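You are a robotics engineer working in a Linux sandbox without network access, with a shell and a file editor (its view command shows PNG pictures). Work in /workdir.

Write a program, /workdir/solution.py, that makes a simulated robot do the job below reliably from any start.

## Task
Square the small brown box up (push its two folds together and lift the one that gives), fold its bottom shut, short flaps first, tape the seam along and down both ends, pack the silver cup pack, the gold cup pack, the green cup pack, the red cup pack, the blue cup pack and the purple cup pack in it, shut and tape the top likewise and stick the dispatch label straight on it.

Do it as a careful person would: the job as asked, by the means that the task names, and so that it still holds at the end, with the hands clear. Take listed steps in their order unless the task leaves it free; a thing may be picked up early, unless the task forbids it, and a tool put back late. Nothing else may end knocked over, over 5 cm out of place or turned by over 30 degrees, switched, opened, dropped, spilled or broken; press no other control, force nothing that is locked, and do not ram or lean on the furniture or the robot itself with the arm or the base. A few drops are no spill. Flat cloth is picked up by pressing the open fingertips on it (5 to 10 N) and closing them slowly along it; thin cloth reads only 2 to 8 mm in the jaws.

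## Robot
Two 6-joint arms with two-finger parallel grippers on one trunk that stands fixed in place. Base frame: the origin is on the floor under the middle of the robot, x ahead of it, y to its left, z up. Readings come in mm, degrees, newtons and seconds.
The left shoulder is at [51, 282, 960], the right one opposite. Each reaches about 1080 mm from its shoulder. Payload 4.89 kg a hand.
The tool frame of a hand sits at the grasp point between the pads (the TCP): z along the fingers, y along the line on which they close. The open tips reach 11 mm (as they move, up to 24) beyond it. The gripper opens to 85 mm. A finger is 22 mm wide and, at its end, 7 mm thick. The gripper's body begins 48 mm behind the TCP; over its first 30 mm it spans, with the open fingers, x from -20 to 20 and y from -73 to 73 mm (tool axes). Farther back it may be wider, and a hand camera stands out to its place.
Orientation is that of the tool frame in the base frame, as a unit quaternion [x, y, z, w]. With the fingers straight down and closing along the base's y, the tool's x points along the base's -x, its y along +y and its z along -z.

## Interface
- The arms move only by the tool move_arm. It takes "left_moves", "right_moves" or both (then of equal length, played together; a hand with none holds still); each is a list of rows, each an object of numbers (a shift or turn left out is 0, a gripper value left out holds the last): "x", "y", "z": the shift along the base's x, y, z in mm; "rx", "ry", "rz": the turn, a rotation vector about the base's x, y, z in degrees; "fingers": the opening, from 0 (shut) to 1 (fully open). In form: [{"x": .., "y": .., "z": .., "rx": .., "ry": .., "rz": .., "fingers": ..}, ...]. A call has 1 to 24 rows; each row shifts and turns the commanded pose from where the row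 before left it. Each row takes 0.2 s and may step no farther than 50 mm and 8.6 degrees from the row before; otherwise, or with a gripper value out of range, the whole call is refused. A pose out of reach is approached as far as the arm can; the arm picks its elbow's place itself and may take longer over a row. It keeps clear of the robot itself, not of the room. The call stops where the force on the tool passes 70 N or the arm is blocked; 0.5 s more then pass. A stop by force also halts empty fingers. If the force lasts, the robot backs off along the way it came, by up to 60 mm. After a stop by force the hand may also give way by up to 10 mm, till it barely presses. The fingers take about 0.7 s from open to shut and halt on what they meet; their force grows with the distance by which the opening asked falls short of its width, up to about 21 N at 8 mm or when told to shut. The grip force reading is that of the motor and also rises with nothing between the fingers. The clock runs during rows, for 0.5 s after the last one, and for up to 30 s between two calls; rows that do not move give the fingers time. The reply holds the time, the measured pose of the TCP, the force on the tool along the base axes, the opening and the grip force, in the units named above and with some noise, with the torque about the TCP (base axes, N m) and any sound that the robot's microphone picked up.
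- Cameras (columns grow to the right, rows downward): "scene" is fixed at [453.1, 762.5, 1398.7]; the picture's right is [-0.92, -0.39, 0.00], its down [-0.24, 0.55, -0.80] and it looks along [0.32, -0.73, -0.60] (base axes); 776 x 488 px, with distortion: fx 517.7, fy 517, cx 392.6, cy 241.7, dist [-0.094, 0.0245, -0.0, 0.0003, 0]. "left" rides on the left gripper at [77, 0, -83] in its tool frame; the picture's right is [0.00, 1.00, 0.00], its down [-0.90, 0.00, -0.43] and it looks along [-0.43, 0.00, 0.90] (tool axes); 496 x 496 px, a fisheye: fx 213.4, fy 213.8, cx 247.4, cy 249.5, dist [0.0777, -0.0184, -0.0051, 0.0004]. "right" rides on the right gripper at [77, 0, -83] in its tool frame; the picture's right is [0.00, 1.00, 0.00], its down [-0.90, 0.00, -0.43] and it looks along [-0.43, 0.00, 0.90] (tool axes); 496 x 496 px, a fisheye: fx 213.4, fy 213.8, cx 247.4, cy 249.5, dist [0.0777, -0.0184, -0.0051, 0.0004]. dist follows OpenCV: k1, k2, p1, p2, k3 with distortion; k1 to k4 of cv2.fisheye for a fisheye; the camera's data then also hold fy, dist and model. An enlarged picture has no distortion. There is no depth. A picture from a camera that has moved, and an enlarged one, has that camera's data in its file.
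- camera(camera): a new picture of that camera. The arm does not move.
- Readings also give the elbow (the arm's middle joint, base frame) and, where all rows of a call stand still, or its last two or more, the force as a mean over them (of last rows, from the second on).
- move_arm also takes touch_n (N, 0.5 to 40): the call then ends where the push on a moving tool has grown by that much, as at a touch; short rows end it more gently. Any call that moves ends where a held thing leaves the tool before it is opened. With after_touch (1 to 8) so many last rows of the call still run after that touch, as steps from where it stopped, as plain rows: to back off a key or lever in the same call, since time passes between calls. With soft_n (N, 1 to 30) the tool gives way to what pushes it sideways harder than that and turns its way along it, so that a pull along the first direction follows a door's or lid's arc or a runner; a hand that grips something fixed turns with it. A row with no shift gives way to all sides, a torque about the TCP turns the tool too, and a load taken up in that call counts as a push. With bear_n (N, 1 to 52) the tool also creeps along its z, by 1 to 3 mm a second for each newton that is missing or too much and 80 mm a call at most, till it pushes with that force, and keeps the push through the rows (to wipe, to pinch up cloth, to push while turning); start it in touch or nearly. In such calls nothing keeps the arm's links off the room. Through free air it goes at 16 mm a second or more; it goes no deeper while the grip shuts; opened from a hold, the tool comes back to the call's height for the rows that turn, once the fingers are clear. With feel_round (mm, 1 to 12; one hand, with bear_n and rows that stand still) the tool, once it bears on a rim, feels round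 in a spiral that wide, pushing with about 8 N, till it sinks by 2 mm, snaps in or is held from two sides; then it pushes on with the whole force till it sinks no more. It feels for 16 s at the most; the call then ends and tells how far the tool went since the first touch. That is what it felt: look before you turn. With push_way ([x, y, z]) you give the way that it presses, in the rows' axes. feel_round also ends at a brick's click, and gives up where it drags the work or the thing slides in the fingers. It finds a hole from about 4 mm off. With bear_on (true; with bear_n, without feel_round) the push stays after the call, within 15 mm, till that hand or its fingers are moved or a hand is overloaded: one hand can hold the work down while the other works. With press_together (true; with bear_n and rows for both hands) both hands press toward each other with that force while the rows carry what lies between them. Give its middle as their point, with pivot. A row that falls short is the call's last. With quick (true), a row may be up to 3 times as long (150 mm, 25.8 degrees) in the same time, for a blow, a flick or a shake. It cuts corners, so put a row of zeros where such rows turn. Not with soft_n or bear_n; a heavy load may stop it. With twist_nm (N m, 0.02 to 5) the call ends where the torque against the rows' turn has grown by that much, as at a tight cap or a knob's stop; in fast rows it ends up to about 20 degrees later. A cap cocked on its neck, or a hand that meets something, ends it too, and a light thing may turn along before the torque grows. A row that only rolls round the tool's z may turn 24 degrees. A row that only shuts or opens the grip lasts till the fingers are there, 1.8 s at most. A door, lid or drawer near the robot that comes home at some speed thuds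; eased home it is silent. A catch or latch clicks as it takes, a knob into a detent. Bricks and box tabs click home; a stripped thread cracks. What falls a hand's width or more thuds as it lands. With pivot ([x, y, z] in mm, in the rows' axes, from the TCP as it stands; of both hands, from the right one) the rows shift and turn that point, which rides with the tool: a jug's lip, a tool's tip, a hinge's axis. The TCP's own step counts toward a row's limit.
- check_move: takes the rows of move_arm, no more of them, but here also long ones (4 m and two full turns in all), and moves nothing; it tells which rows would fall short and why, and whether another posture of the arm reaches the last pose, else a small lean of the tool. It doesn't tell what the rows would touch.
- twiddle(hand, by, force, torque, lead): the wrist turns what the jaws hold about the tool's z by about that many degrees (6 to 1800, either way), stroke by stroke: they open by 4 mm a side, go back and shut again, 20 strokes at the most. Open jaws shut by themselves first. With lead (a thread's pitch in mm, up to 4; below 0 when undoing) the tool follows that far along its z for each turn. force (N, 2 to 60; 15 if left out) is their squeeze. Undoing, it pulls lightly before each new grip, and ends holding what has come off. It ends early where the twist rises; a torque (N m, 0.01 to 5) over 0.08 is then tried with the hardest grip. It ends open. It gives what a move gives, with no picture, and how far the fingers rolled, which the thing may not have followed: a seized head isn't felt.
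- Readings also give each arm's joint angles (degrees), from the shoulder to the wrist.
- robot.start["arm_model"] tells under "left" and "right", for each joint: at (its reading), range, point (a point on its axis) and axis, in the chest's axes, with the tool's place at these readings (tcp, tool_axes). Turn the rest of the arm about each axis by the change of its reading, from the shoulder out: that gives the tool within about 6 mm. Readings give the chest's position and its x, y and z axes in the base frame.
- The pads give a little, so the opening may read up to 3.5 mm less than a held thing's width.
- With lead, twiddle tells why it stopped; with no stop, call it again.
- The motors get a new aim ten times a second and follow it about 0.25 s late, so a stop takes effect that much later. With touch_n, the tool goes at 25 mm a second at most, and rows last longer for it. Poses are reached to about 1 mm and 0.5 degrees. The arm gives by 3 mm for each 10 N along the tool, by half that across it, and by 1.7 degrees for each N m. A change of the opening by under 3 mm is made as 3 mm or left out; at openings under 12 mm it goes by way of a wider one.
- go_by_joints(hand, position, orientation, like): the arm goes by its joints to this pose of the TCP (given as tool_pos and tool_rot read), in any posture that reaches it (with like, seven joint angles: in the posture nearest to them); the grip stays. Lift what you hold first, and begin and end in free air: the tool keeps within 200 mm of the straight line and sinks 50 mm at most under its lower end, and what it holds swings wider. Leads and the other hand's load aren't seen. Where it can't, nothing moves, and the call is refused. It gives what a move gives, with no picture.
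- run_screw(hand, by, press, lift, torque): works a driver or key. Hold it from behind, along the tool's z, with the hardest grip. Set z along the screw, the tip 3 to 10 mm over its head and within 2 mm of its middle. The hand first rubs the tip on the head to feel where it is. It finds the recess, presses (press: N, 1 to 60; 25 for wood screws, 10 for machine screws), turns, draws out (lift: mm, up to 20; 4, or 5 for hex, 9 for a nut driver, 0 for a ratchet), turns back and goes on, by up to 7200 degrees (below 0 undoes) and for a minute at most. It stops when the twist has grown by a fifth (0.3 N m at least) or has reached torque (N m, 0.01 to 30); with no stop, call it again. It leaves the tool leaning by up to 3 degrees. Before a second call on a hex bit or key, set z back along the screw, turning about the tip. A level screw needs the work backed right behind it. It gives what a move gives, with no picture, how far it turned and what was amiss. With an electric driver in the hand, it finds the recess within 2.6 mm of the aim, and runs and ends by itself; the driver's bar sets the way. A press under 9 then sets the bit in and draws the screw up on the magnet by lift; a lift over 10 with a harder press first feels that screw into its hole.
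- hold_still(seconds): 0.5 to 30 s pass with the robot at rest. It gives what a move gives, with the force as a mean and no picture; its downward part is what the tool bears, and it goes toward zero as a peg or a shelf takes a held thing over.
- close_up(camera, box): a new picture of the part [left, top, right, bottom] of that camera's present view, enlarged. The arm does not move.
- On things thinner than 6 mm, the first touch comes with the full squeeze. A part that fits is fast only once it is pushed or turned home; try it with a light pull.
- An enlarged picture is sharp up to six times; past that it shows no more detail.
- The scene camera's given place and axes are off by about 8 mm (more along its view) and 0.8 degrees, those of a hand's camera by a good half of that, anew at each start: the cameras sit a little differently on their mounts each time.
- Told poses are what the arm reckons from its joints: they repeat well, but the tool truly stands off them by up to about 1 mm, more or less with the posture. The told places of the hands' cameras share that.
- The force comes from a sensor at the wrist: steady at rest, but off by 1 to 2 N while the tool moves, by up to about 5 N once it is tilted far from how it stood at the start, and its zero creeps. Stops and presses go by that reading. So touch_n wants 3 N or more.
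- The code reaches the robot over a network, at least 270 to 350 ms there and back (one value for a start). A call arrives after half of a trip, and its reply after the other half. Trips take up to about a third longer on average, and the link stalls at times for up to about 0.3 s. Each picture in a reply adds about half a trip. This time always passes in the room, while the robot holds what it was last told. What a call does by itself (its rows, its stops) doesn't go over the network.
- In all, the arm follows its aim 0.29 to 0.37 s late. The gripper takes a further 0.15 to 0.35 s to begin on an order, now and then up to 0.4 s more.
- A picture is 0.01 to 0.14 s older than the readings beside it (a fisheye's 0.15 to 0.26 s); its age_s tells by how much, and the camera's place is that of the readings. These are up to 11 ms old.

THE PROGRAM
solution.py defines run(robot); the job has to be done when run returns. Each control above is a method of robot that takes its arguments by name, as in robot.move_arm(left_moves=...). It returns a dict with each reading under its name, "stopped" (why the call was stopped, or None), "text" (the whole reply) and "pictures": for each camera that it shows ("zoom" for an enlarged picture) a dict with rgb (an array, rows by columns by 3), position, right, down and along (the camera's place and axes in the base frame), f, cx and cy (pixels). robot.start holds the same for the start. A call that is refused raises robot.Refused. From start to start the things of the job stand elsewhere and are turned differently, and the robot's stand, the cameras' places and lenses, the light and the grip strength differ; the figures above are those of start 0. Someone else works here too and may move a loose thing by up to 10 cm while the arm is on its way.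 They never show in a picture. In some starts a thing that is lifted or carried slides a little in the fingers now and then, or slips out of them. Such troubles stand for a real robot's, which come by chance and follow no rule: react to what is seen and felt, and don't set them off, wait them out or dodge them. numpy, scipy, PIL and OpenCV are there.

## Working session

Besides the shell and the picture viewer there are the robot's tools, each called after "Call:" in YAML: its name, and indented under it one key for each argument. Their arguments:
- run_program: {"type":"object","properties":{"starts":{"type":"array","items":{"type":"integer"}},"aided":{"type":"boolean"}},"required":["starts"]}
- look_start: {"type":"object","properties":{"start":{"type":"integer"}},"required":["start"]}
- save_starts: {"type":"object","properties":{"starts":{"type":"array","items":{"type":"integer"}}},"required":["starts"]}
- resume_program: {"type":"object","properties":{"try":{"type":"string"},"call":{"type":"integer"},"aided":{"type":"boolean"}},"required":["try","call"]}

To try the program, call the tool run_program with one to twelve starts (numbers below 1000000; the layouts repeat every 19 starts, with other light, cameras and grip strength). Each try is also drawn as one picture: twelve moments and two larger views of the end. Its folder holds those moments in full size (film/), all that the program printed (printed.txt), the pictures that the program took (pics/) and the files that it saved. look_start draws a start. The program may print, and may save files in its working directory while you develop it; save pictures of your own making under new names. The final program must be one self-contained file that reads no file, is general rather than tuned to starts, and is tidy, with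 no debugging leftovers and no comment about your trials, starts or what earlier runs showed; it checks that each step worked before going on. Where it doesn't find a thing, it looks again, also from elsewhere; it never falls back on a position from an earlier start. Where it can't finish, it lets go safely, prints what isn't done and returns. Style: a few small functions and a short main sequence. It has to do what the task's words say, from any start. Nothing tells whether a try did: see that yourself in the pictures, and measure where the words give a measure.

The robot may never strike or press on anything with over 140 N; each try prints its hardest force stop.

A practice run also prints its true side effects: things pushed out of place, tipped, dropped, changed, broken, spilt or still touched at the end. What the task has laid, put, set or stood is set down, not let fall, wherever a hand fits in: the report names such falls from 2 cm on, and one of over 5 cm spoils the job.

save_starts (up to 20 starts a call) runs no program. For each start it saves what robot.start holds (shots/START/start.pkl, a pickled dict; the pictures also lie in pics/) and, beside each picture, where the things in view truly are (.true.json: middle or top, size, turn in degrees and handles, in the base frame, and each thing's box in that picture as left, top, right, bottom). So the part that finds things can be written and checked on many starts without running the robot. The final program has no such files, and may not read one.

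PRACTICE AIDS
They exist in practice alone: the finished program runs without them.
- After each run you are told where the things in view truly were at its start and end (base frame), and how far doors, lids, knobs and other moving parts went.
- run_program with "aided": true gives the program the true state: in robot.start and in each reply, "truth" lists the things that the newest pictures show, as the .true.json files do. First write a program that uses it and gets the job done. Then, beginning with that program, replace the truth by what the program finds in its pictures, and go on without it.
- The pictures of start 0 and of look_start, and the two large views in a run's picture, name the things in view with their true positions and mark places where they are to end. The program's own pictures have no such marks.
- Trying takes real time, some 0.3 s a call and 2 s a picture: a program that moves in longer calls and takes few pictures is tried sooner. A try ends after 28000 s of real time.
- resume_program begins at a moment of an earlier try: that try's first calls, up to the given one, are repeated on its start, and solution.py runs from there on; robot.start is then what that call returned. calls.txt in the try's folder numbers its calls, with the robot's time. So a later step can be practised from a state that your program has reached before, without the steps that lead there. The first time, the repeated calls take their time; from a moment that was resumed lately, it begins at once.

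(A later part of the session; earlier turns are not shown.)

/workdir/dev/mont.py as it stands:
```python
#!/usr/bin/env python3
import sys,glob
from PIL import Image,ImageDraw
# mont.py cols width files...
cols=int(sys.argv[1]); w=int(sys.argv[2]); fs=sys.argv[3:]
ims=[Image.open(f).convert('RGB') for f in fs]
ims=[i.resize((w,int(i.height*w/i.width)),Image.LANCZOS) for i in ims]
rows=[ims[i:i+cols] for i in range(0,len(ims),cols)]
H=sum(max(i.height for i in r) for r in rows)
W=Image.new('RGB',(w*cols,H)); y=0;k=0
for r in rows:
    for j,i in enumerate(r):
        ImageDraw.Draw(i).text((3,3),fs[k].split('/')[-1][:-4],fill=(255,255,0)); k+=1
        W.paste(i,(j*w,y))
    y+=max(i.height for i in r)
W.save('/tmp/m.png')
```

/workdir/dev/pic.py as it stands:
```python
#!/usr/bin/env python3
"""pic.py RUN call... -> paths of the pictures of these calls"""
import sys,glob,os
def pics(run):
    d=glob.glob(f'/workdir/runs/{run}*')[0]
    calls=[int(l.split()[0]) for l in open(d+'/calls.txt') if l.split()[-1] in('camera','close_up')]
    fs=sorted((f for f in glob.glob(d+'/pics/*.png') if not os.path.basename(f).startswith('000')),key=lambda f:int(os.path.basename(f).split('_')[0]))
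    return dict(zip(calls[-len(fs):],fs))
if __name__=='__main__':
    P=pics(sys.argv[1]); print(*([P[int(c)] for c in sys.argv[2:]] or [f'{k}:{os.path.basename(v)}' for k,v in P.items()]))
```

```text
truly, at the end (base frame, mm): small brown box middle [649.0, 221.0, 792.0], turned 36.0 degrees; dispatch label middle [676.0, 174.0, 845.0], turned -54.0 degrees; small brown box left top flap middle [634.0, 98.0, 839.0], turned to 89.9 degrees (shut 90.0, open 0.0); small brown box front top flap middle [676.0, 184.0, 843.0], turned to 90.2 degrees (shut 90.0, open 0.0); small brown box left wall middle [598.0, 70.0, 792.0], turned to 88.7 degrees (shut 90.0, open 0.0); small brown box back top flap middle [733.0, 111.0, 843.0], turned to 90.2 degrees (shut 90.0, open 0.0); small brown box right top flap middle [775.0, 197.0, 836.0], turned to 93.6 degrees (shut 90.0, open 0.0); small brown box back wall middle [760.0, 74.0, 792.0], turned to 91.3 degrees (shut 90.0, open 0.0); small brown box right wall middle [812.0, 224.0, 792.0], turned to 88.7 degrees (shut 90.0, open 0.0); red tape gun middle [786.0, 543.0, 769.0], turned -8.0 degrees
truly, parts that move: small brown box back bottom flap turns from 90 (shut) to 0 (open) degrees: 0 at the start, 0 to 90.4 on the way, 90 at the end; small brown box right bottom flap turns from 90 (shut) to 0 (open) degrees: -0 at the start, -0.1 to 155.3 on the way, 89.8 at the end; small brown box front bottom flap turns from 90 (shut) to 0 (open) degrees: 0 at the start, -0.3 to 90.4 on the way, 90 at the end; small brown box left bottom flap turns from 90 (shut) to 0 (open) degrees: 0 at the start, -2.8 to 156.7 on the way, 90 at the end; small brown box back wall turns from 90 (shut) to 0 (open) degrees: 178 at the start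, 45 to 178 on the way, 91.3 at the end; small brown box right wall turns from 90 (shut) to 0 (open) degrees: 2 at the start, 2 to 135 on the way, 88.7 at the end; small brown box left wall turns from 90 (shut) to 0 (open) degrees: 2 at the start, 2 to 135 on the way, 88.7 at the end; small brown box back top flap turns from 90 (shut) to 0 (open) degrees: 0 at the start, -0.4 to 90.3 on the way, 90.2 at the end

start 33: the program ran to its end; ended at 1049 s after 497 calls; force stops 0; side effects: none; picture: runs/041_start33/film.png
truly, at the start (base frame, mm): small brown box middle [761.0, 327.0, 742.0], turned -94.0 degrees; silver cup pack middle [669.0, -92.0, 774.0], turned -117.0 degrees; small brown box inside top [716.0, 331.0, 833.0], turned -94.0 degrees; gold cup pack middle [780.0, -52.0, 774.0], turned -3.0 degrees; green cup pack middle [853.0, -52.0, 774.0], turned 92.0 degrees; red cup pack middle [633.0, -219.0, 774.0], turned -159.0 degrees; blue cup pack middle [715.0, -174.0, 774.0], turned -1.0 degrees; purple cup pack middle [892.0, -247.0, 774.0], turned 12.0 degrees; dispatch label middle [961.0, -125.0, 815.0], turned -66.0 degrees; small brown box back bottom flap middle [651.0, 155.0, 752.0], turned to 0.0 degrees (shut 90.0, open 0.0); small brown box front bottom flap middle [665.0, 334.0, 742.0], turned to 0.0 degrees (shut 90.0, open 0.0); small brown box back wall middle [747.0, 148.0, 752.0], turned to 178.0 degrees (shut 90.0, open 0.0); small brown box left bottom flap middle [672.0, 374.0, 749.0], turned to 0.0 degrees (shut 90.0, open 0.0); small brown box left wall middle [764.0, 367.0, 749.0], turned to 2.0 degrees (shut 90.0, open 0.0); small brown box back top flap middle [843.0, 141.0, 752.0], turned to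 0.0 degrees (shut 90.0, open 0.0); small brown box front top flap middle [857.0, 320.0, 742.0], turned to 0.0 degrees (shut 90.0, open 0.0)
truly, at the end (base frame, mm): small brown box middle [645.0, 217.0, 792.0], turned 37.0 degrees; dispatch label middle [671.0, 171.0, 845.0], turned -54.0 degrees; small brown box left top flap middle [632.0, 93.0, 839.0], turned to 89.9 degrees (shut 90.0, open 0.0); small brown box left wall middle [596.0, 65.0, 792.0], turned to 89.0 degrees (shut 90.0, open 0.0); small brown box front top flap middle [673.0, 180.0, 843.0], turned to 90.2 degrees (shut 90.0, open 0.0); small brown box back top flap middle [730.0, 108.0, 843.0], turned to 90.2 degrees (shut 90.0, open 0.0); small brown box right top flap middle [771.0, 195.0, 837.0], turned to 93.0 degrees (shut 90.0, open 0.0); small brown box back wall middle [758.0, 72.0, 792.0], turned to 91.0 degrees (shut 90.0, open 0.0); small brown box right wall middle [807.0, 223.0, 792.0], turned to 89.0 degrees (shut 90.0, open 0.0); red tape gun middle [835.0, 557.0, 769.0], turned -3.0 degrees
truly, parts that move: small brown box back bottom flap turns from 90 (shut) to 0 (open) degrees: 0 at the start, 0 to 90.4 on the way, 90 at the end; small brown box front bottom flap turns from 90 (shut) to 0 (open) degrees: 0 at the start, 0 to 90.4 on the way, 90 at the end; small brown box back wall turns from 90 (shut) to 0 (open) degrees: 178 at the start, 45 to 178 on the way, 91 at the end; small brown box left bottom flap turns from 90 (shut) to 0 (open) degrees: 0 at the start, -0.4 to 158.3 on the way, 90 at the end; small brown box left wall turns from 90 (shut) to 0 (open) degrees: 2 at the start, 2 to 135 on the way, 89 at the end; small brown box back top flap turns from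 90 (shut) to 0 (open) degrees: 0 at the start, -0.4 to 90.3 on the way, 90.2 at the end; small brown box front top flap turns from 90 (shut) to 0 (open) degrees: 0 at the start, -0.2 to 90.5 on the way, 90.2 at the end; small brown box left top flap turns from 90 (shut) to 0 (open) degrees: 0 at the start, 0 to 104.4 on the way, 89.9 at the end

start 21: the program ran to its end; ended at 1168 s after 566 calls; force stops 0; side effects: none; picture: runs/041_start21/film.png
truly, at the start (base frame, mm): small brown box middle [693.0, 362.0, 742.0], turned -85.0 degrees; silver cup pack middle [624.0, -11.0, 774.0], turned 15.0 degrees; small brown box inside top [649.0, 358.0, 833.0], turned -85.0 degrees; gold cup pack middle [708.0, -19.0, 774.0], turned -41.0 degrees; green cup pack middle [827.0, -28.0, 774.0], turned 57.0 degrees; red cup pack middle [611.0, -173.0, 774.0], turned 141.0 degrees; blue cup pack middle [721.0, -110.0, 774.0], turned 126.0 degrees; purple cup pack middle [811.0, -124.0, 774.0], turned -24.0 degrees; dispatch label middle [971.0, -72.0, 815.0], turned -70.0 degrees; small brown box left wall middle [690.0, 402.0, 749.0], turned to 2.0 degrees (shut 90.0, open 0.0); small brown box left bottom flap middle [598.0, 394.0, 749.0], turned to 0.0 degrees (shut 90.0, open 0.0); small brown box left top flap middle [782.0, 409.0, 749.0], turned to 0.0 degrees (shut 90.0, open 0.0); small brown box front bottom flap middle [597.0, 353.0, 742.0], turned to 0.0 degrees (shut 90.0, open 0.0); small brown box front top flap middle [789.0, 370.0, 742.0], turned to 0.0 degrees (shut 90.0, open 0.0); small brown box back wall middle [709.0, 182.0, 752.0], turned to 178.0 degrees (shut 90.0, open 0.0); small brown box back bottom flap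 middle [613.0, 174.0, 752.0], turned to 0.0 degrees (shut 90.0, open 0.0)
truly, at the end (base frame, mm): small brown box middle [649.0, 219.0, 792.0], turned 36.0 degrees; dispatch label middle [677.0, 174.0, 845.0], turned -54.0 degrees; small brown box left top flap middle [635.0, 95.0, 839.0], turned to 90.0 degrees (shut 90.0, open 0.0); small brown box front top flap middle [676.0, 182.0, 843.0], turned to 90.2 degrees (shut 90.0, open 0.0); small brown box left wall middle [598.0, 68.0, 792.0], turned to 88.8 degrees (shut 90.0, open 0.0); small brown box back top flap middle [733.0, 109.0, 843.0], turned to 90.2 degrees (shut 90.0, open 0.0); small brown box right top flap middle [775.0, 196.0, 836.0], turned to 93.8 degrees (shut 90.0, open 0.0); small brown box back wall middle [760.0, 72.0, 792.0], turned to 91.2 degrees (shut 90.0, open 0.0)
truly, parts that move: small brown box left wall turns from 90 (shut) to 0 (open) degrees: 2 at the start, 2 to 135 on the way, 88.8 at the end; small brown box left bottom flap turns from 90 (shut) to 0 (open) degrees: 0 at the start, -1.1 to 157.8 on the way, 90 at the end; small brown box left top flap turns from 90 (shut) to 0 (open) degrees: 0 at the start, 0 to 104.2 on the way, 90 at the end; small brown box front bottom flap turns from 90 (shut) to 0 (open) degrees: 0 at the start, 0 to 90.4 on the way, 90 at the end; small brown box front top flap turns from 90 (shut) to 0 (open) degrees: 0 at the start, -0.4 to 90.6 on the way, 90.2 at the end; small brown box back wall turns from 90 (shut) to 0 (open) degrees: 178 at the start, 45 to 178 on the way, 91.2 at the end; small brown box back bottom flap turns from 90 (shut) to 0 (open) degrees: 0 at the start, 0 to 90.3 on the way, 90 at the end; small brown box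 right bottom flap turns from 90 (shut) to 0 (open) degrees: -0 at the start, -0.8 to 152.9 on the way, 89.7 at the end

start 27: the program ran to its end; ended at 703 s after 332 calls; force stops 0; side effects: cup pack on the floor; picture: runs/041_start27/film.png
truly, at the start (base frame, mm): small brown box middle [800.0, 281.0, 742.0], turned -105.0 degrees; silver cup pack middle [717.0, -67.0, 774.0], turned 119.0 degrees; small brown box inside top [757.0, 293.0, 833.0], turned -105.0 degrees; gold cup pack middle [763.0, -253.0, 774.0], turned -83.0 degrees; green cup pack middle [822.0, -76.0, 774.0], turned -58.0 degrees; red cup pack middle [641.0, -173.0, 774.0], turned 134.0 degrees; blue cup pack middle [780.0, -174.0, 774.0], turned -89.0 degrees; purple cup pack middle [883.0, -223.0, 774.0], turned -179.0 degrees; dispatch label middle [992.0, -115.0, 815.0], turned -65.0 degrees; small brown box left bottom flap middle [722.0, 345.0, 749.0], turned to 0.0 degrees (shut 90.0, open 0.0); small brown box front bottom flap middle [708.0, 307.0, 742.0], turned to 0.0 degrees (shut 90.0, open 0.0); small brown box left wall middle [811.0, 320.0, 749.0], turned to 2.0 degrees (shut 90.0, open 0.0); red tape gun middle [757.0, 530.0, 769.0], turned -8.0 degrees; small brown box left top flap middle [900.0, 295.0, 749.0], turned to 0.0 degrees (shut 90.0, open 0.0); small brown box front top flap middle [893.0, 256.0, 742.0], turned to 0.0 degrees (shut 90.0, open 0.0); small brown box back bottom flap middle [660.0, 134.0, 752.0], turned to 0.0 degrees (shut 90.0, open 0.0)
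truly, at the end (base frame, mm): small brown box middle [709.0, 222.0, 792.0], turned -1.0 degrees; gold cup pack middle [723.0, 181.0, 778.0], turned -28.0 degrees; red cup pack middle [628.0, 130.0, 781.0], turned -71.0 degrees; purple cup pack middle [883.0, -223.0, 774.0], turned -179.0 degrees; dispatch label middle [992.0, -115.0, 815.0], turned -65.0 degrees; small brown box back top flap middle [712.0, 39.0, 889.0], turned to 0.6 degrees (shut 90.0, open 0.0); small brown box front top flap middle [709.0, 222.0, 889.0], turned to 0.3 degrees (shut 90.0, open 0.0); small brown box left top flap middle [579.0, 132.0, 885.0], turned to 0.3 degrees (shut 90.0, open 0.0); small brown box back wall middle [712.0, 38.0, 792.0], turned to 91.7 degrees (shut 90.0, open 0.0); small brown box left wall middle [579.0, 132.0, 792.0], turned to 88.3 degrees (shut 90.0, open 0.0); red tape gun middle [760.0, 529.0, 769.0], turned -7.0 degrees; small brown box right top flap middle [842.0, 128.0, 885.0], turned to 0.0 degrees (shut 90.0, open 0.0); small brown box left bottom flap middle [624.0, 133.0, 746.0], turned to 90.0 degrees (shut 90.0, open 0.0)
truly, parts that move: small brown box left bottom flap turns from 90 (shut) to 0 (open) degrees: 0 at the start, -1.8 to 156.5 on the way, 90 at the end; small brown box front bottom flap turns from 90 (shut) to 0 (open) degrees: 0 at the start, 0 to 90.4 on the way, 90.2 at the end; small brown box left wall turns from 90 (shut) to 0 (open) degrees: 2 at the start, 2 to 135 on the way, 88.3 at the end; small brown box left top flap turns from 90 (shut) to 0 (open) degrees: 0 at the start, 0 to 0.3 on the way, 0.3 at the end; small brown box front top flap turns from 90 (shut) to 0 (open) degrees: 0 at the start, 0 to 0.3 on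 the way, 0.3 at the end; small brown box back bottom flap turns from 90 (shut) to 0 (open) degrees: 0 at the start, 0 to 90.3 on the way, 90.2 at the end; small brown box right bottom flap turns from 90 (shut) to 0 (open) degrees: -0 at the start, -0.6 to 154.2 on the way, 90 at the end; small brown box back wall turns from 90 (shut) to 0 (open) degrees: 178 at the start, 45 to 178 on the way, 91.7 at the end
Stopped, because the blue cup pack is not to be seen. Not done: pack the cup packs, fold the top shut, tape the top, stick the label on.

start 29: the program ran to its end; ended at 759 s after 375 calls; force stops 0; side effects: purple cup pack was let fall 5 cm into its place; picture: runs/041_start29/film.png
truly, at the start (base frame, mm): small brown box middle [811.0, 244.0, 742.0], turned -106.0 degrees; silver cup pack middle [671.0, -139.0, 774.0], turned -7.0 degrees; small brown box inside top [768.0, 256.0, 833.0], turned -106.0 degrees; gold cup pack middle [897.0, -177.0, 774.0], turned -128.0 degrees; green cup pack middle [674.0, -264.0, 774.0], turned -154.0 degrees; red cup pack middle [906.0, -275.0, 774.0], turned -102.0 degrees; blue cup pack middle [803.0, -262.0, 774.0], turned -86.0 degrees; purple cup pack middle [769.0, -183.0, 774.0], turned 3.0 degrees; dispatch label middle [1019.0, -190.0, 815.0], turned -77.0 degrees; small brown box back bottom flap middle [668.0, 98.0, 752.0], turned to 0.0 degrees (shut 90.0, open 0.0); small brown box right bottom flap middle [661.0, 58.0, 745.0], turned to -0.0 degrees (shut 90.0, open 0.0); small brown box front bottom flap middle [718.0, 270.0, 742.0], turned to 0.0 degrees (shut 90.0, open 0.0); small brown box back wall middle [761.0, 71.0, 752.0], turned to 178.0 degrees (shut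 90.0, open 0.0); small brown box left bottom flap middle [733.0, 308.0, 749.0], turned to 0.0 degrees (shut 90.0, open 0.0); small brown box left wall middle [822.0, 282.0, 749.0], turned to 2.0 degrees (shut 90.0, open 0.0)
truly, at the end (base frame, mm): small brown box middle [708.0, 222.0, 792.0], turned -1.0 degrees; gold cup pack middle [720.0, 182.0, 778.0], turned -61.0 degrees; green cup pack middle [718.0, 78.0, 778.0], turned 91.0 degrees; red cup pack middle [623.0, 130.0, 781.0], turned 56.0 degrees; blue cup pack middle [651.0, 181.0, 781.0], turned 19.0 degrees; purple cup pack middle [692.0, -3.0, 778.0], turned -1.0 degrees; dispatch label middle [1019.0, -190.0, 815.0], turned -77.0 degrees; small brown box back top flap middle [708.0, 39.0, 889.0], turned to 0.3 degrees (shut 90.0, open 0.0); small brown box front top flap middle [708.0, 222.0, 889.0], turned to 0.7 degrees (shut 90.0, open 0.0); small brown box left top flap middle [576.0, 133.0, 885.0], turned to 0.4 degrees (shut 90.0, open 0.0); small brown box back wall middle [708.0, 38.0, 792.0], turned to 91.3 degrees (shut 90.0, open 0.0); small brown box left wall middle [576.0, 133.0, 792.0], turned to 88.7 degrees (shut 90.0, open 0.0); small brown box right top flap middle [840.0, 128.0, 885.0], turned to 0.0 degrees (shut 90.0, open 0.0); small brown box left bottom flap middle [622.0, 133.0, 746.0], turned to 90.0 degrees (shut 90.0, open 0.0); red tape gun middle [818.0, 516.0, 769.0], turned -4.0 degrees
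truly, parts that move: small brown box back bottom flap turns from 90 (shut) to 0 (open) degrees: 0 at the start, 0 to 90.4 on the way, 90.2 at the end; small brown box right bottom flap turns from 90 (shut) to 0 (open) degrees: -0 at the start, -0 to 154.7 on the way, 90 at the end; small brown box front bottom flap turns from 90 (shut) to 0 (open) degrees: 0 at the start, -0.3 to 90.4 on the way, 90.2 at the end; small brown box back wall turns from 90 (shut) to 0 (open) degrees: 178 at the start, 45 to 178 on the way, 91.3 at the end; small brown box left bottom flap turns from 90 (shut) to 0 (open) degrees: 0 at the start, -1.7 to 155.8 on the way, 90 at the end; small brown box left wall turns from 90 (shut) to 0 (open) degrees: 2 at the start, 2 to 135 on the way, 88.7 at the end; small brown box back top flap turns from 90 (shut) to 0 (open) degrees: 0 at the start, 0 to 1 on the way, 0.3 at the end; small brown box front top flap turns from 90 (shut) to 0 (open) degrees: 0 at the start, 0 to 0.7 on the way, 0.7 at the end
Stopped, because the purple cup pack is not to be seen. Not done: pack the cup packs, fold the top shut, tape the top, stick the label on.

start 31: the program ran to its end; ended at 998 s after 462 calls; force stops 0; side effects: none; picture: runs/041_start31/film.png
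truly, at the start (base frame, mm): silver cup pack middle [670.0, -156.0, 774.0], turned -97.0 degrees; small brown box inside top [720.0, 229.0, 833.0], turned -68.0 degrees; gold cup pack middle [761.0, -145.0, 774.0], turned -101.0 degrees; green cup pack middle [864.0, -121.0, 774.0], turned 147.0 degrees; red cup pack middle [691.0, -241.0, 774.0], turned 31.0 degrees; blue cup pack middle [778.0, -228.0, 774.0], turned -166.0 degrees; purple cup pack middle [888.0, -278.0, 774.0], turned -91.0 degrees; dispatch label middle [1037.0, -180.0, 815.0], turned -62.0 degrees; small brown box left bottom flap middle [661.0, 249.0, 749.0], turned to 0.0 degrees (shut 90.0, open 0.0); small brown box front bottom flap middle [672.0, 210.0, 742.0], turned to 0.0 degrees (shut 90.0, open 0.0); small brown box left wall middle [747.0, 283.0, 749.0], turned to 2.0 degrees (shut 90.0, open 0.0); small brown box left top flap middle [833.0, 317.0, 749.0], turned to 0.0 degrees (shut 90.0, open 0.0); small brown box front top flap middle [851.0, 281.0, 742.0], turned to 0.0 degrees (shut 90.0, open 0.0); small brown box back bottom flap middle [738.0, 43.0, 752.0], turned to 0.0 degrees (shut 90.0, open 0.0); small brown box right bottom flap middle [757.0, 7.0, 745.0], turned to -0.0 degrees (shut 90.0, open 0.0); small brown box back wall middle [828.0, 78.0, 752.0], turned to 178.0 degrees (shut 90.0, open 0.0)
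truly, at the end (base frame, mm): dispatch label middle [1037.0, -180.0, 815.0], turned -62.0 degrees; small brown box left top flap middle [638.0, 98.0, 839.0], turned to 90.0 degrees (shut 90.0, open 0.0); small brown box left wall middle [601.0, 70.0, 792.0], turned to 88.7 degrees (shut 90.0, open 0.0); small brown box front top flap middle [679.0, 184.0, 843.0], turned to 90.1 degrees (shut 90.0, open 0.0); small brown box back top flap middle [736.0, 112.0, 843.0], turned to 90.2 degrees (shut 90.0, open 0.0); small brown box right top flap middle [778.0, 198.0, 838.0], turned to 91.3 degrees (shut 90.0, open 0.0); small brown box back wall middle [763.0, 75.0, 792.0], turned to 91.3 degrees (shut 90.0, open 0.0); small brown box right wall middle [814.0, 226.0, 792.0], turned to 88.7 degrees (shut 90.0, open 0.0)
truly, parts that move: small brown box left bottom flap turns from 90 (shut) to 0 (open) degrees: 0 at the start, -0.6 to 154.1 on the way, 90 at the end; small brown box front bottom flap turns from 90 (shut) to 0 (open) degrees: 0 at the start, 0 to 90.4 on the way, 90 at the end; small brown box left wall turns from 90 (shut) to 0 (open) degrees: 2 at the start, 2 to 135 on the way, 88.7 at the end; small brown box left top flap turns from 90 (shut) to 0 (open) degrees: 0 at the start, 0 to 104.2 on the way, 90 at the end; small brown box front top flap turns from 90 (shut) to 0 (open) degrees: 0 at the start, -0.1 to 90.4 on the way, 90.1 at the end; small brown box back bottom flap turns from 90 (shut) to 0 (open) degrees: 0 at the start, 0 to 90.4 on the way, 90 at the end; small brown box right bottom flap turns from 90 (shut) to 0 (open) degrees: -0 at the start, -1.2 to 156.3 on the way, 89.7 at the end; small brown box back wall turns from 90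 (shut) to 0 (open) degrees: 178 at the start, 45 to 178 on the way, 91.3 at the end
Stopped, because the tape is not cut. Not done: tape the top, stick the label on.
```

```bash
cd /workdir/dev
for s in 24 38 31 26; do echo "=== $s"; awk '/STEP 7/,/STEP 8/' ../runs/041_start$s/log.txt | grep -v "T#\|locate\|  box " | cut -c1-170 | sed -n '1,2p;14,60p'; done
```

```text
=== 24
== STEP 7 tape the top #387 t=791
   seat [ 0.5 -1.7 -0.  -0.7] 0.74 grip 21.0 true h[ 1.5 -1.1  0.2] c[1.5 0.  0.2] swing 0.0
   ! #420 move_arm 851.8 heard: rip
roll [-100.     9.8  105. ] #420 t=852 | l e[-0.4 -0.1  1.6] F[-0.1,-1.6,0.0] w22.4
   ! #423 move_arm 862.3 heard: rip, rip, rip
   ! #424 move_arm 866.8 heard: rip, rip, rip
roll [120.    9.8  42. ] #424 t=867 | l e[-1.7  1.3  0.4] F[-0.6,-2.6,-2.8] w22.0
roll [150   2  35] #425 t=871 | l e[-1.1  1.   0.8] F[-0.8,-2.3,-6.3] w22.0
   ! #428 move_arm 875.7 heard: rip
   feel -3 4.0
   feel 0 4.4
   ! #433 move_arm 883.5 heard: rip, snap, rip
roll [130.9 -60.   35. ] #433 t=884 | l e[-0.2  2.8  0.8] F[2.7,0.4,-5.4] w24.1
   seat [-3.1 -1.1 -0.6  5.2] 0.61 grip 20.4 true h[2.  4.2 1. ] c[ 3.5 -4.5  1.3] swing 0.2
roll [131.9 -60.   50. ] #436 t=890 | l e[2.3 3.7 4. ] F[9.4,5.6,0.4] w25.6
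roll [129.9 -60.   50. ] #438 t=898 | l e[3.6 4.6 3.7] F[9.1,5.8,0.8] w25.6
roll [127.9 -60.   50. ] #440 t=907 | l e[5.2 5.8 3.4] F[8.4,5.4,-0.3] w25.6
   ! #442 move_arm 911.4 heard: snap
   seat [-0.3 -2.9 -1.  -0.7] 0.68 grip 21.0 true h[ 2.3 -0.6  1.6] c[ 2.3 -0.3 -0.8] swing -1.5
TROUBLE the tape is not cut
=== 38
== STEP 7 tape the top #390 t=830
   seat [ 0.   0.5  0.5 -0.3] 0.7 grip 19.8 true h[ 1.4 -0.5  0.2] c[1.  0.4 0.2] swing 0.0
   feel -3 4.3
   ! #423 move_arm 894.8 heard: rip
roll [-100.     9.8  105. ] #423 t=895 | l e[-0.2  0.4  1.4] F[1.3,-0.9,1.2] w22.4
   ! #426 move_arm 905.4 heard: rip, rip, rip
   ! #427 move_arm 910.0 heard: rip, rip
roll [120.    9.8  42. ] #427 t=910 | l e[-1.2 -1.2 -0.4] F[1.2,-0.7,-0.2] w22.4
   ! #428 move_arm 914.0 heard: rip
roll [150   2  35] #428 t=914 | l e[-0.8 -1.2 -0.5] F[1.2,-1.0,-4.1] w22.0
   ! #431 move_arm 918.9 heard: rip
   feel -3 4.7
   ! #434 move_arm 924.1 heard: rip, snap, rip
roll [134.4 -60.   35. ] #434 t=924 | l e[0.9 0.2 0.5] F[4.8,1.7,-3.1] w23.4
   seat [-1.2  0.1  0.2  4.5] 0.58 grip 19.3 true h[0.9 2.9 1.3] c[ 2.4 -3.6  1.1] swing -0.1
roll [135.4 -60.   50. ] #437 t=931 | l e[1.4 2.8 2.7] F[11.0,7.0,1.9] w24.8
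roll [133.4 -60.   50. ] #439 t=940 | l e[1.7 2.8 3.1] F[10.5,5.7,1.9] w25.5
roll [131.4 -60.   50. ] #441 t=948 | l e[1.7 2.7 3.7] F[11.9,6.7,2.6] w25.9
   ! #442 move_arm 950.1 heard: snap
   seat [-1.4 -1.6  0.8 -0.3] 0.74 grip 19.8 true h[1.7 0.  2.5] c[ 2.3  0.1 -0.6] swing -1.9
TROUBLE the tape is not cut
=== 31
== STEP 7 tape the top #393 t=838
   seat [ 0.1  0.1 -1.6 -0.3] 0.76 grip 24.8 true h[ 0.7  0.3 -0.2] c[ 1.4  0.2 -0.2] swing -0.0
   ! #427 move_arm 903.2 heard: rip
   feel 0 5.8
   ! #430 move_arm 908.1 heard: rip
roll [-100.     7.8  105. ] #430 t=908 | l e[-0.1  0.1  2.3] F[-1.4,-1.7,4.8] w22.5
   ! #433 move_arm 918.9 heard: rip, rip, rip
   ! #434 move_arm 923.6 heard: rip, rip, rip
roll [120.    7.8  42. ] #434 t=924 | l e[0.2 1.  0.5] F[-0.7,-1.8,-0.1] w22.5
roll [150   2  35] #435 t=928 | l e[1.2 1.1 0.4] F[-0.2,-1.8,-3.3] w22.1
   ! #438 move_arm 932.6 heard: rip
   feel -3 3.7
   ! #440 move_arm 935.4 heard: rip
   feel 0 4.5
   ! #443 move_arm 940.7 heard: rip, snap, rip
roll [131.1 -60.   35. ] #443 t=941 | l e[3.1 3.7 0.7] F[4.8,1.1,-3.1] w23.5
   seat [-0.1 -0.4  0.4  3.6] 0.76 grip 24.7 true h[0.9 3.4 0.3] c[ 1.6 -3.   0.8] swing 0.3
roll [132.1 -60.   50. ] #446 t=948 | l e[2.3 2.5 4. ] F[11.3,6.3,2.9] w25.2
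   ! #447 move_arm 952.6 heard: snap, rip
roll [130.1 -60.   50. ] #448 t=957 | l e[3.7 2.4 4. ] F[11.3,6.7,3.5] w25.2
   ! #449 move_arm 961.4 heard: snap, rip
roll [128.1 -60.   50. ] #450 t=966 | l e[4.7 2.2 4.7] F[11.1,7.1,2.9] w25.6
   ! #452 move_arm 970.4 heard: snap
   seat [-0.2 -1.  -2.  -0.8] 0.74 grip 24.8 true h[ 1.4 -0.1  0.5] c[ 1.4 -0.5 -0.7] swing -0.8
TROUBLE the tape is not cut
=== 26
== STEP 7 tape the top #389 t=796
   seat [-1.3 -1.  -2.5  0.2] 0.66 grip 26.5 true h[ 0.8  0.6 -0.2] c[ 0.9 -0.3 -0.4] swing -0.1
   feel 3 6.7
   ! #424 move_arm 859.8 heard: rip
roll [-100.     5.4  105. ] #424 t=860 | l e[-0.1 -0.4  2.8] F[-0.4,0.4,3.6] w22.1
   ! #427 move_arm 870.4 heard: rip, rip, rip
   ! #428 move_arm 874.9 heard: rip, rip, rip
roll [120.    5.4  42. ] #428 t=875 | l e[-0.2  0.7  0.4] F[0.8,1.3,1.5] w22.8
roll [150   2  35] #429 t=879 | l e[ 1.3  1.1 -0.5] F[0.9,1.7,-3.6] w22.1
   feel -3 3.4
   ! #434 move_arm 886.0 heard: rip
   feel 0 4.1
   ! #436 move_arm 888.7 heard: rip
   ! #437 move_arm 891.3 heard: rip, snap, rip
roll [130.6 -60.   35. ] #437 t=891 | l e[2.3 3.2 0.2] F[5.7,5.4,-2.1] w22.8
   seat [ 0.6 -1.  -0.1  2.3] 0.69 grip 27.3 true h[-1.9  2.2 -0.6] c[-0.9 -1.2 -1.4] swing -0.5
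   ! #440 move_arm 898.0 heard: snap
roll [131.6 -60.   50. ] #440 t=898 | l e[1.1 3.  3.2] F[11.3,10.3,1.9] w24.1
   seat [-1.1 -1.8 -2.7 -0.2] 0.62 grip 27.4 true h[0.5 0.9 0.7] c[ 0.6  0.3 -1. ] swing -1.0
== STEP 8 stick the label on #454 t=931
```

```bash
cd /workdir/dev; for s in 27 29; do echo "=== $s"; awk '/STEP 5/,/STEP 6/' ../runs/041_start$s/log.txt | cut -c1-170 | tail -32; done
```

```text
=== 27
   sag 0 0.93 true [-1.2 -0.6 -0.7] t0
   sag 0 0.95 true [-1.3 -1.  -0.8] t0
   sag 0 0.92 true [-0.2  1.4 -0.7] t0
set #260 t=563 | r e[-0.6  0.3  0.8] F[-0.8,-0.8,3.2] w48.4
   snap green #264
     T#264 green cup pack [723.0, 81.0, 778.0] -172.0 0
   cup red [ 642. -174.  803.] 0.94
     T#268 red cup pack [641.0, -173.0, 774.0] 134.0 0
   cup red [ 640. -172.  803.] 0.92
     T#271 red cup pack [641.0, -173.0, 774.0] 134.0 0
   ! #273 move_arm 585.8 stopped in row 1 (right hand): the held thing left the tool; the commanded pose is now the
cup, way (205, 10) #274 t=587 | r e[-0.7  0.4  0.4] F[0.0,-0.4,0.9] w48.4
   sag 0 0.86 true [-0.3 -0.2 -0.8] t0
   sag 0 0.88 true [ 0.7 -0.2 -0.2] t0
   sag 0 0.98 true [-0.5  0.1 -0.6] t1
   ! #285 move_arm 609.2 stopped in row 9 (right hand): the force on the tool changed by as much as was asked; the 
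set #285 t=609 | r e[0. 0. 0.] F[-0.6,0.1,-0.7] w48.4
   snap red #289
     T#289 red cup pack [628.0, 130.0, 781.0] -71.0 0
   cup blue [ 781. -174.  803.] 0.82
     T#293 blue cup pack [780.0, -174.0, 774.0] -89.0 0
   cup blue [ 782. -173.  803.] 0.83
     T#296 blue cup pack [780.0, -174.0, 774.0] -89.0 0
cup, way (205, 10) #299 t=634 | r e[-0.2 -0.2  0.8] F[0.7,-0.1,1.0] w49.1
   sag 0 0.81 true [-1.1 -0.1 -1.3] t0
   ! #303 move_arm 640.7 heard: thud stopped in row 10 (right hand): the held thing left the tool; the commanded pose is now th
   ! #304 move_arm 642.0 heard: thud, thud
   sag 0 0.36 true [ -82.   200.1 -205.5] t0
   cup blue [ 605. -243.  803.] 0.23
   cup blue [ 603. -245.  803.] 0.21
TROUBLE the blue cup pack is not to be seen
     T#327 bbf=90 btf=1 bw=92 ftf=0 ltf=0 rtf=0 rw=88 | in None None | front [709.0, 222.0, 792.0] -1.0 90
=== 29
   sag 0 0.85 true [ 0.5 -0.3  0. ] t0
   sag 0 0.84 true [0.2 0.  0.5] t0
   sag 0 1.0 true [ 1.  -0.8  0.1] t0
   ! #300 move_arm 615.8 stopped in row 9 (right hand): the force on the tool changed by as much as was asked; the 
set #300 t=616 | r e[0. 0. 0.] F[0.3,-0.3,1.0] w48.9
   snap red #304
     T#304 red cup pack [623.0, 129.0, 781.0] 56.0 0
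   cup blue [ 799. -262.  803.] 0.78
     T#308 blue cup pack [803.0, -262.0, 774.0] -86.0 0
   cup blue [ 804. -262.  803.] 0.9
     T#311 blue cup pack [803.0, -262.0, 774.0] -86.0 0
   ! #313 move_arm 639.2 stopped in row 1 (right hand): the held thing left the tool; the commanded pose is now the
cup, way (165, 10) #314 t=641 | r e[0.1 0.  0.3] F[0.6,0.4,0.2] w49.1
   sag 0 0.94 true [ 1.4 -1.2 -0.1] t0
   sag 0 0.95 true [ 1.3 -0.1 -0.2] t0
   sag 0 1.0 true [ 0.9  1.2 -0.5] t0
set #325 t=661 | r e[ 0.1 -0.3  0.9] F[0.2,0.1,3.1] w49.1
   snap blue #329
     T#329 blue cup pack [651.0, 181.0, 781.0] 19.0 0
   cup purple [ 767. -183.  803.] 0.93
     T#333 purple cup pack [769.0, -183.0, 774.0] 3.0 0
   cup purple [ 767. -183.  803.] 0.84
     T#336 purple cup pack [769.0, -183.0, 774.0] 3.0 0
cup, way (205, 10) #339 t=682 | r e[-0.1  0.3  0.4] F[0.9,0.4,2.0] w49.1
   sag 0 0.89 true [ 1.2 -0.3  0.1] t0
   sag 0 0.89 true [ 1.6  0.8 -0.2] t1
   ! #346 move_arm 693.2 heard: thud stopped in row 9 (right hand): the held thing left the tool; the commanded pose is now the
   sag 4 0.22 true [-27.9  51.9 -99.3] t0
   cup purple [694.   1. 803.] 0.3
   cup purple [694.   2. 803.] 0.38
TROUBLE the purple cup pack is not to be seen
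     T#370 btf=0 bw=91 ftf=1 ltf=0 rtf=0 rw=89 | in None None | front [708.0, 222.0, 792.0] -1.0 90
```

```bash
cd /workdir/dev; sed -n '336,372p' ../runs/041_start29/calls.txt | tr '\n' ';'; echo; ./pic.py 041_start29 | tr ' ' '\n' | tail -12 | tr '\n' ' '; ./pic.py 041_start27 | tr ' ' '\n' | tail -10 | tr '\n' ' '; ls ../runs/041_start29/film; cat ../runs/041_start29/printed.txt
```

```text
336 676.6 s camera;337 679.0 s move_arm;338 680.8 s move_arm;339 682.1 s hold_still;340 683.7 s move_arm;341 685.0 s hold_still;342 685.3 s camera;343 688.6 s move_arm;344 690.0 s hold_still;345 690.3 s camera;346 693.2 s move_arm;347 696.8 s move_arm;348 698.2 s hold_still;349 698.5 s camera;350 700.5 s move_arm;351 704.6 s move_arm;352 706.2 s move_arm;353 707.5 s hold_still;354 707.8 s camera;355 709.8 s move_arm;356 711.1 s hold_still;357 711.4 s camera;358 715.0 s move_arm;359 716.3 s hold_still;360 716.6 s camera;361 722.3 s move_arm;362 723.7 s hold_still;363 724.1 s camera;364 726.0 s move_arm;365 727.4 s hold_still;366 727.7 s camera;367 731.3 s move_arm;368 732.7 s hold_still;369 733.0 s camera;370 736.5 s camera;371 741.8 s move_arm;372 747.0 s move_arm;
333:381_right.png 336:384_right.png 342:390_right.png 345:393_right.png 349:398_right.png 354:403_right.png 357:406_right.png 360:409_right.png 363:412_right.png 366:415_right.png 369:418_right.png 370:419_scene.png 296:341_right.png 302:348_right.png 306:352_right.png 311:357_right.png 314:360_right.png 317:363_right.png 320:366_right.png 323:370_right.png 326:373_right.png 327:374_scene.png 00_0s.png
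01_35s.png
02_61s.png
03_105s.png
04_136s.png
05_193s.png
06_248s.png
07_346s.png
08_409s.png
09_564s.png
10_661s.png
11_759s.png
Stopped, because the purple cup pack is not to be seen. Not done: pack the cup packs, fold the top shut, tape the top, stick the label on.
```

```bash
cd /workdir/dev; ./mont.py 3 560 $(./pic.py 041_start29 342 345 349 354 360 370)
```

```text
(no output)
```

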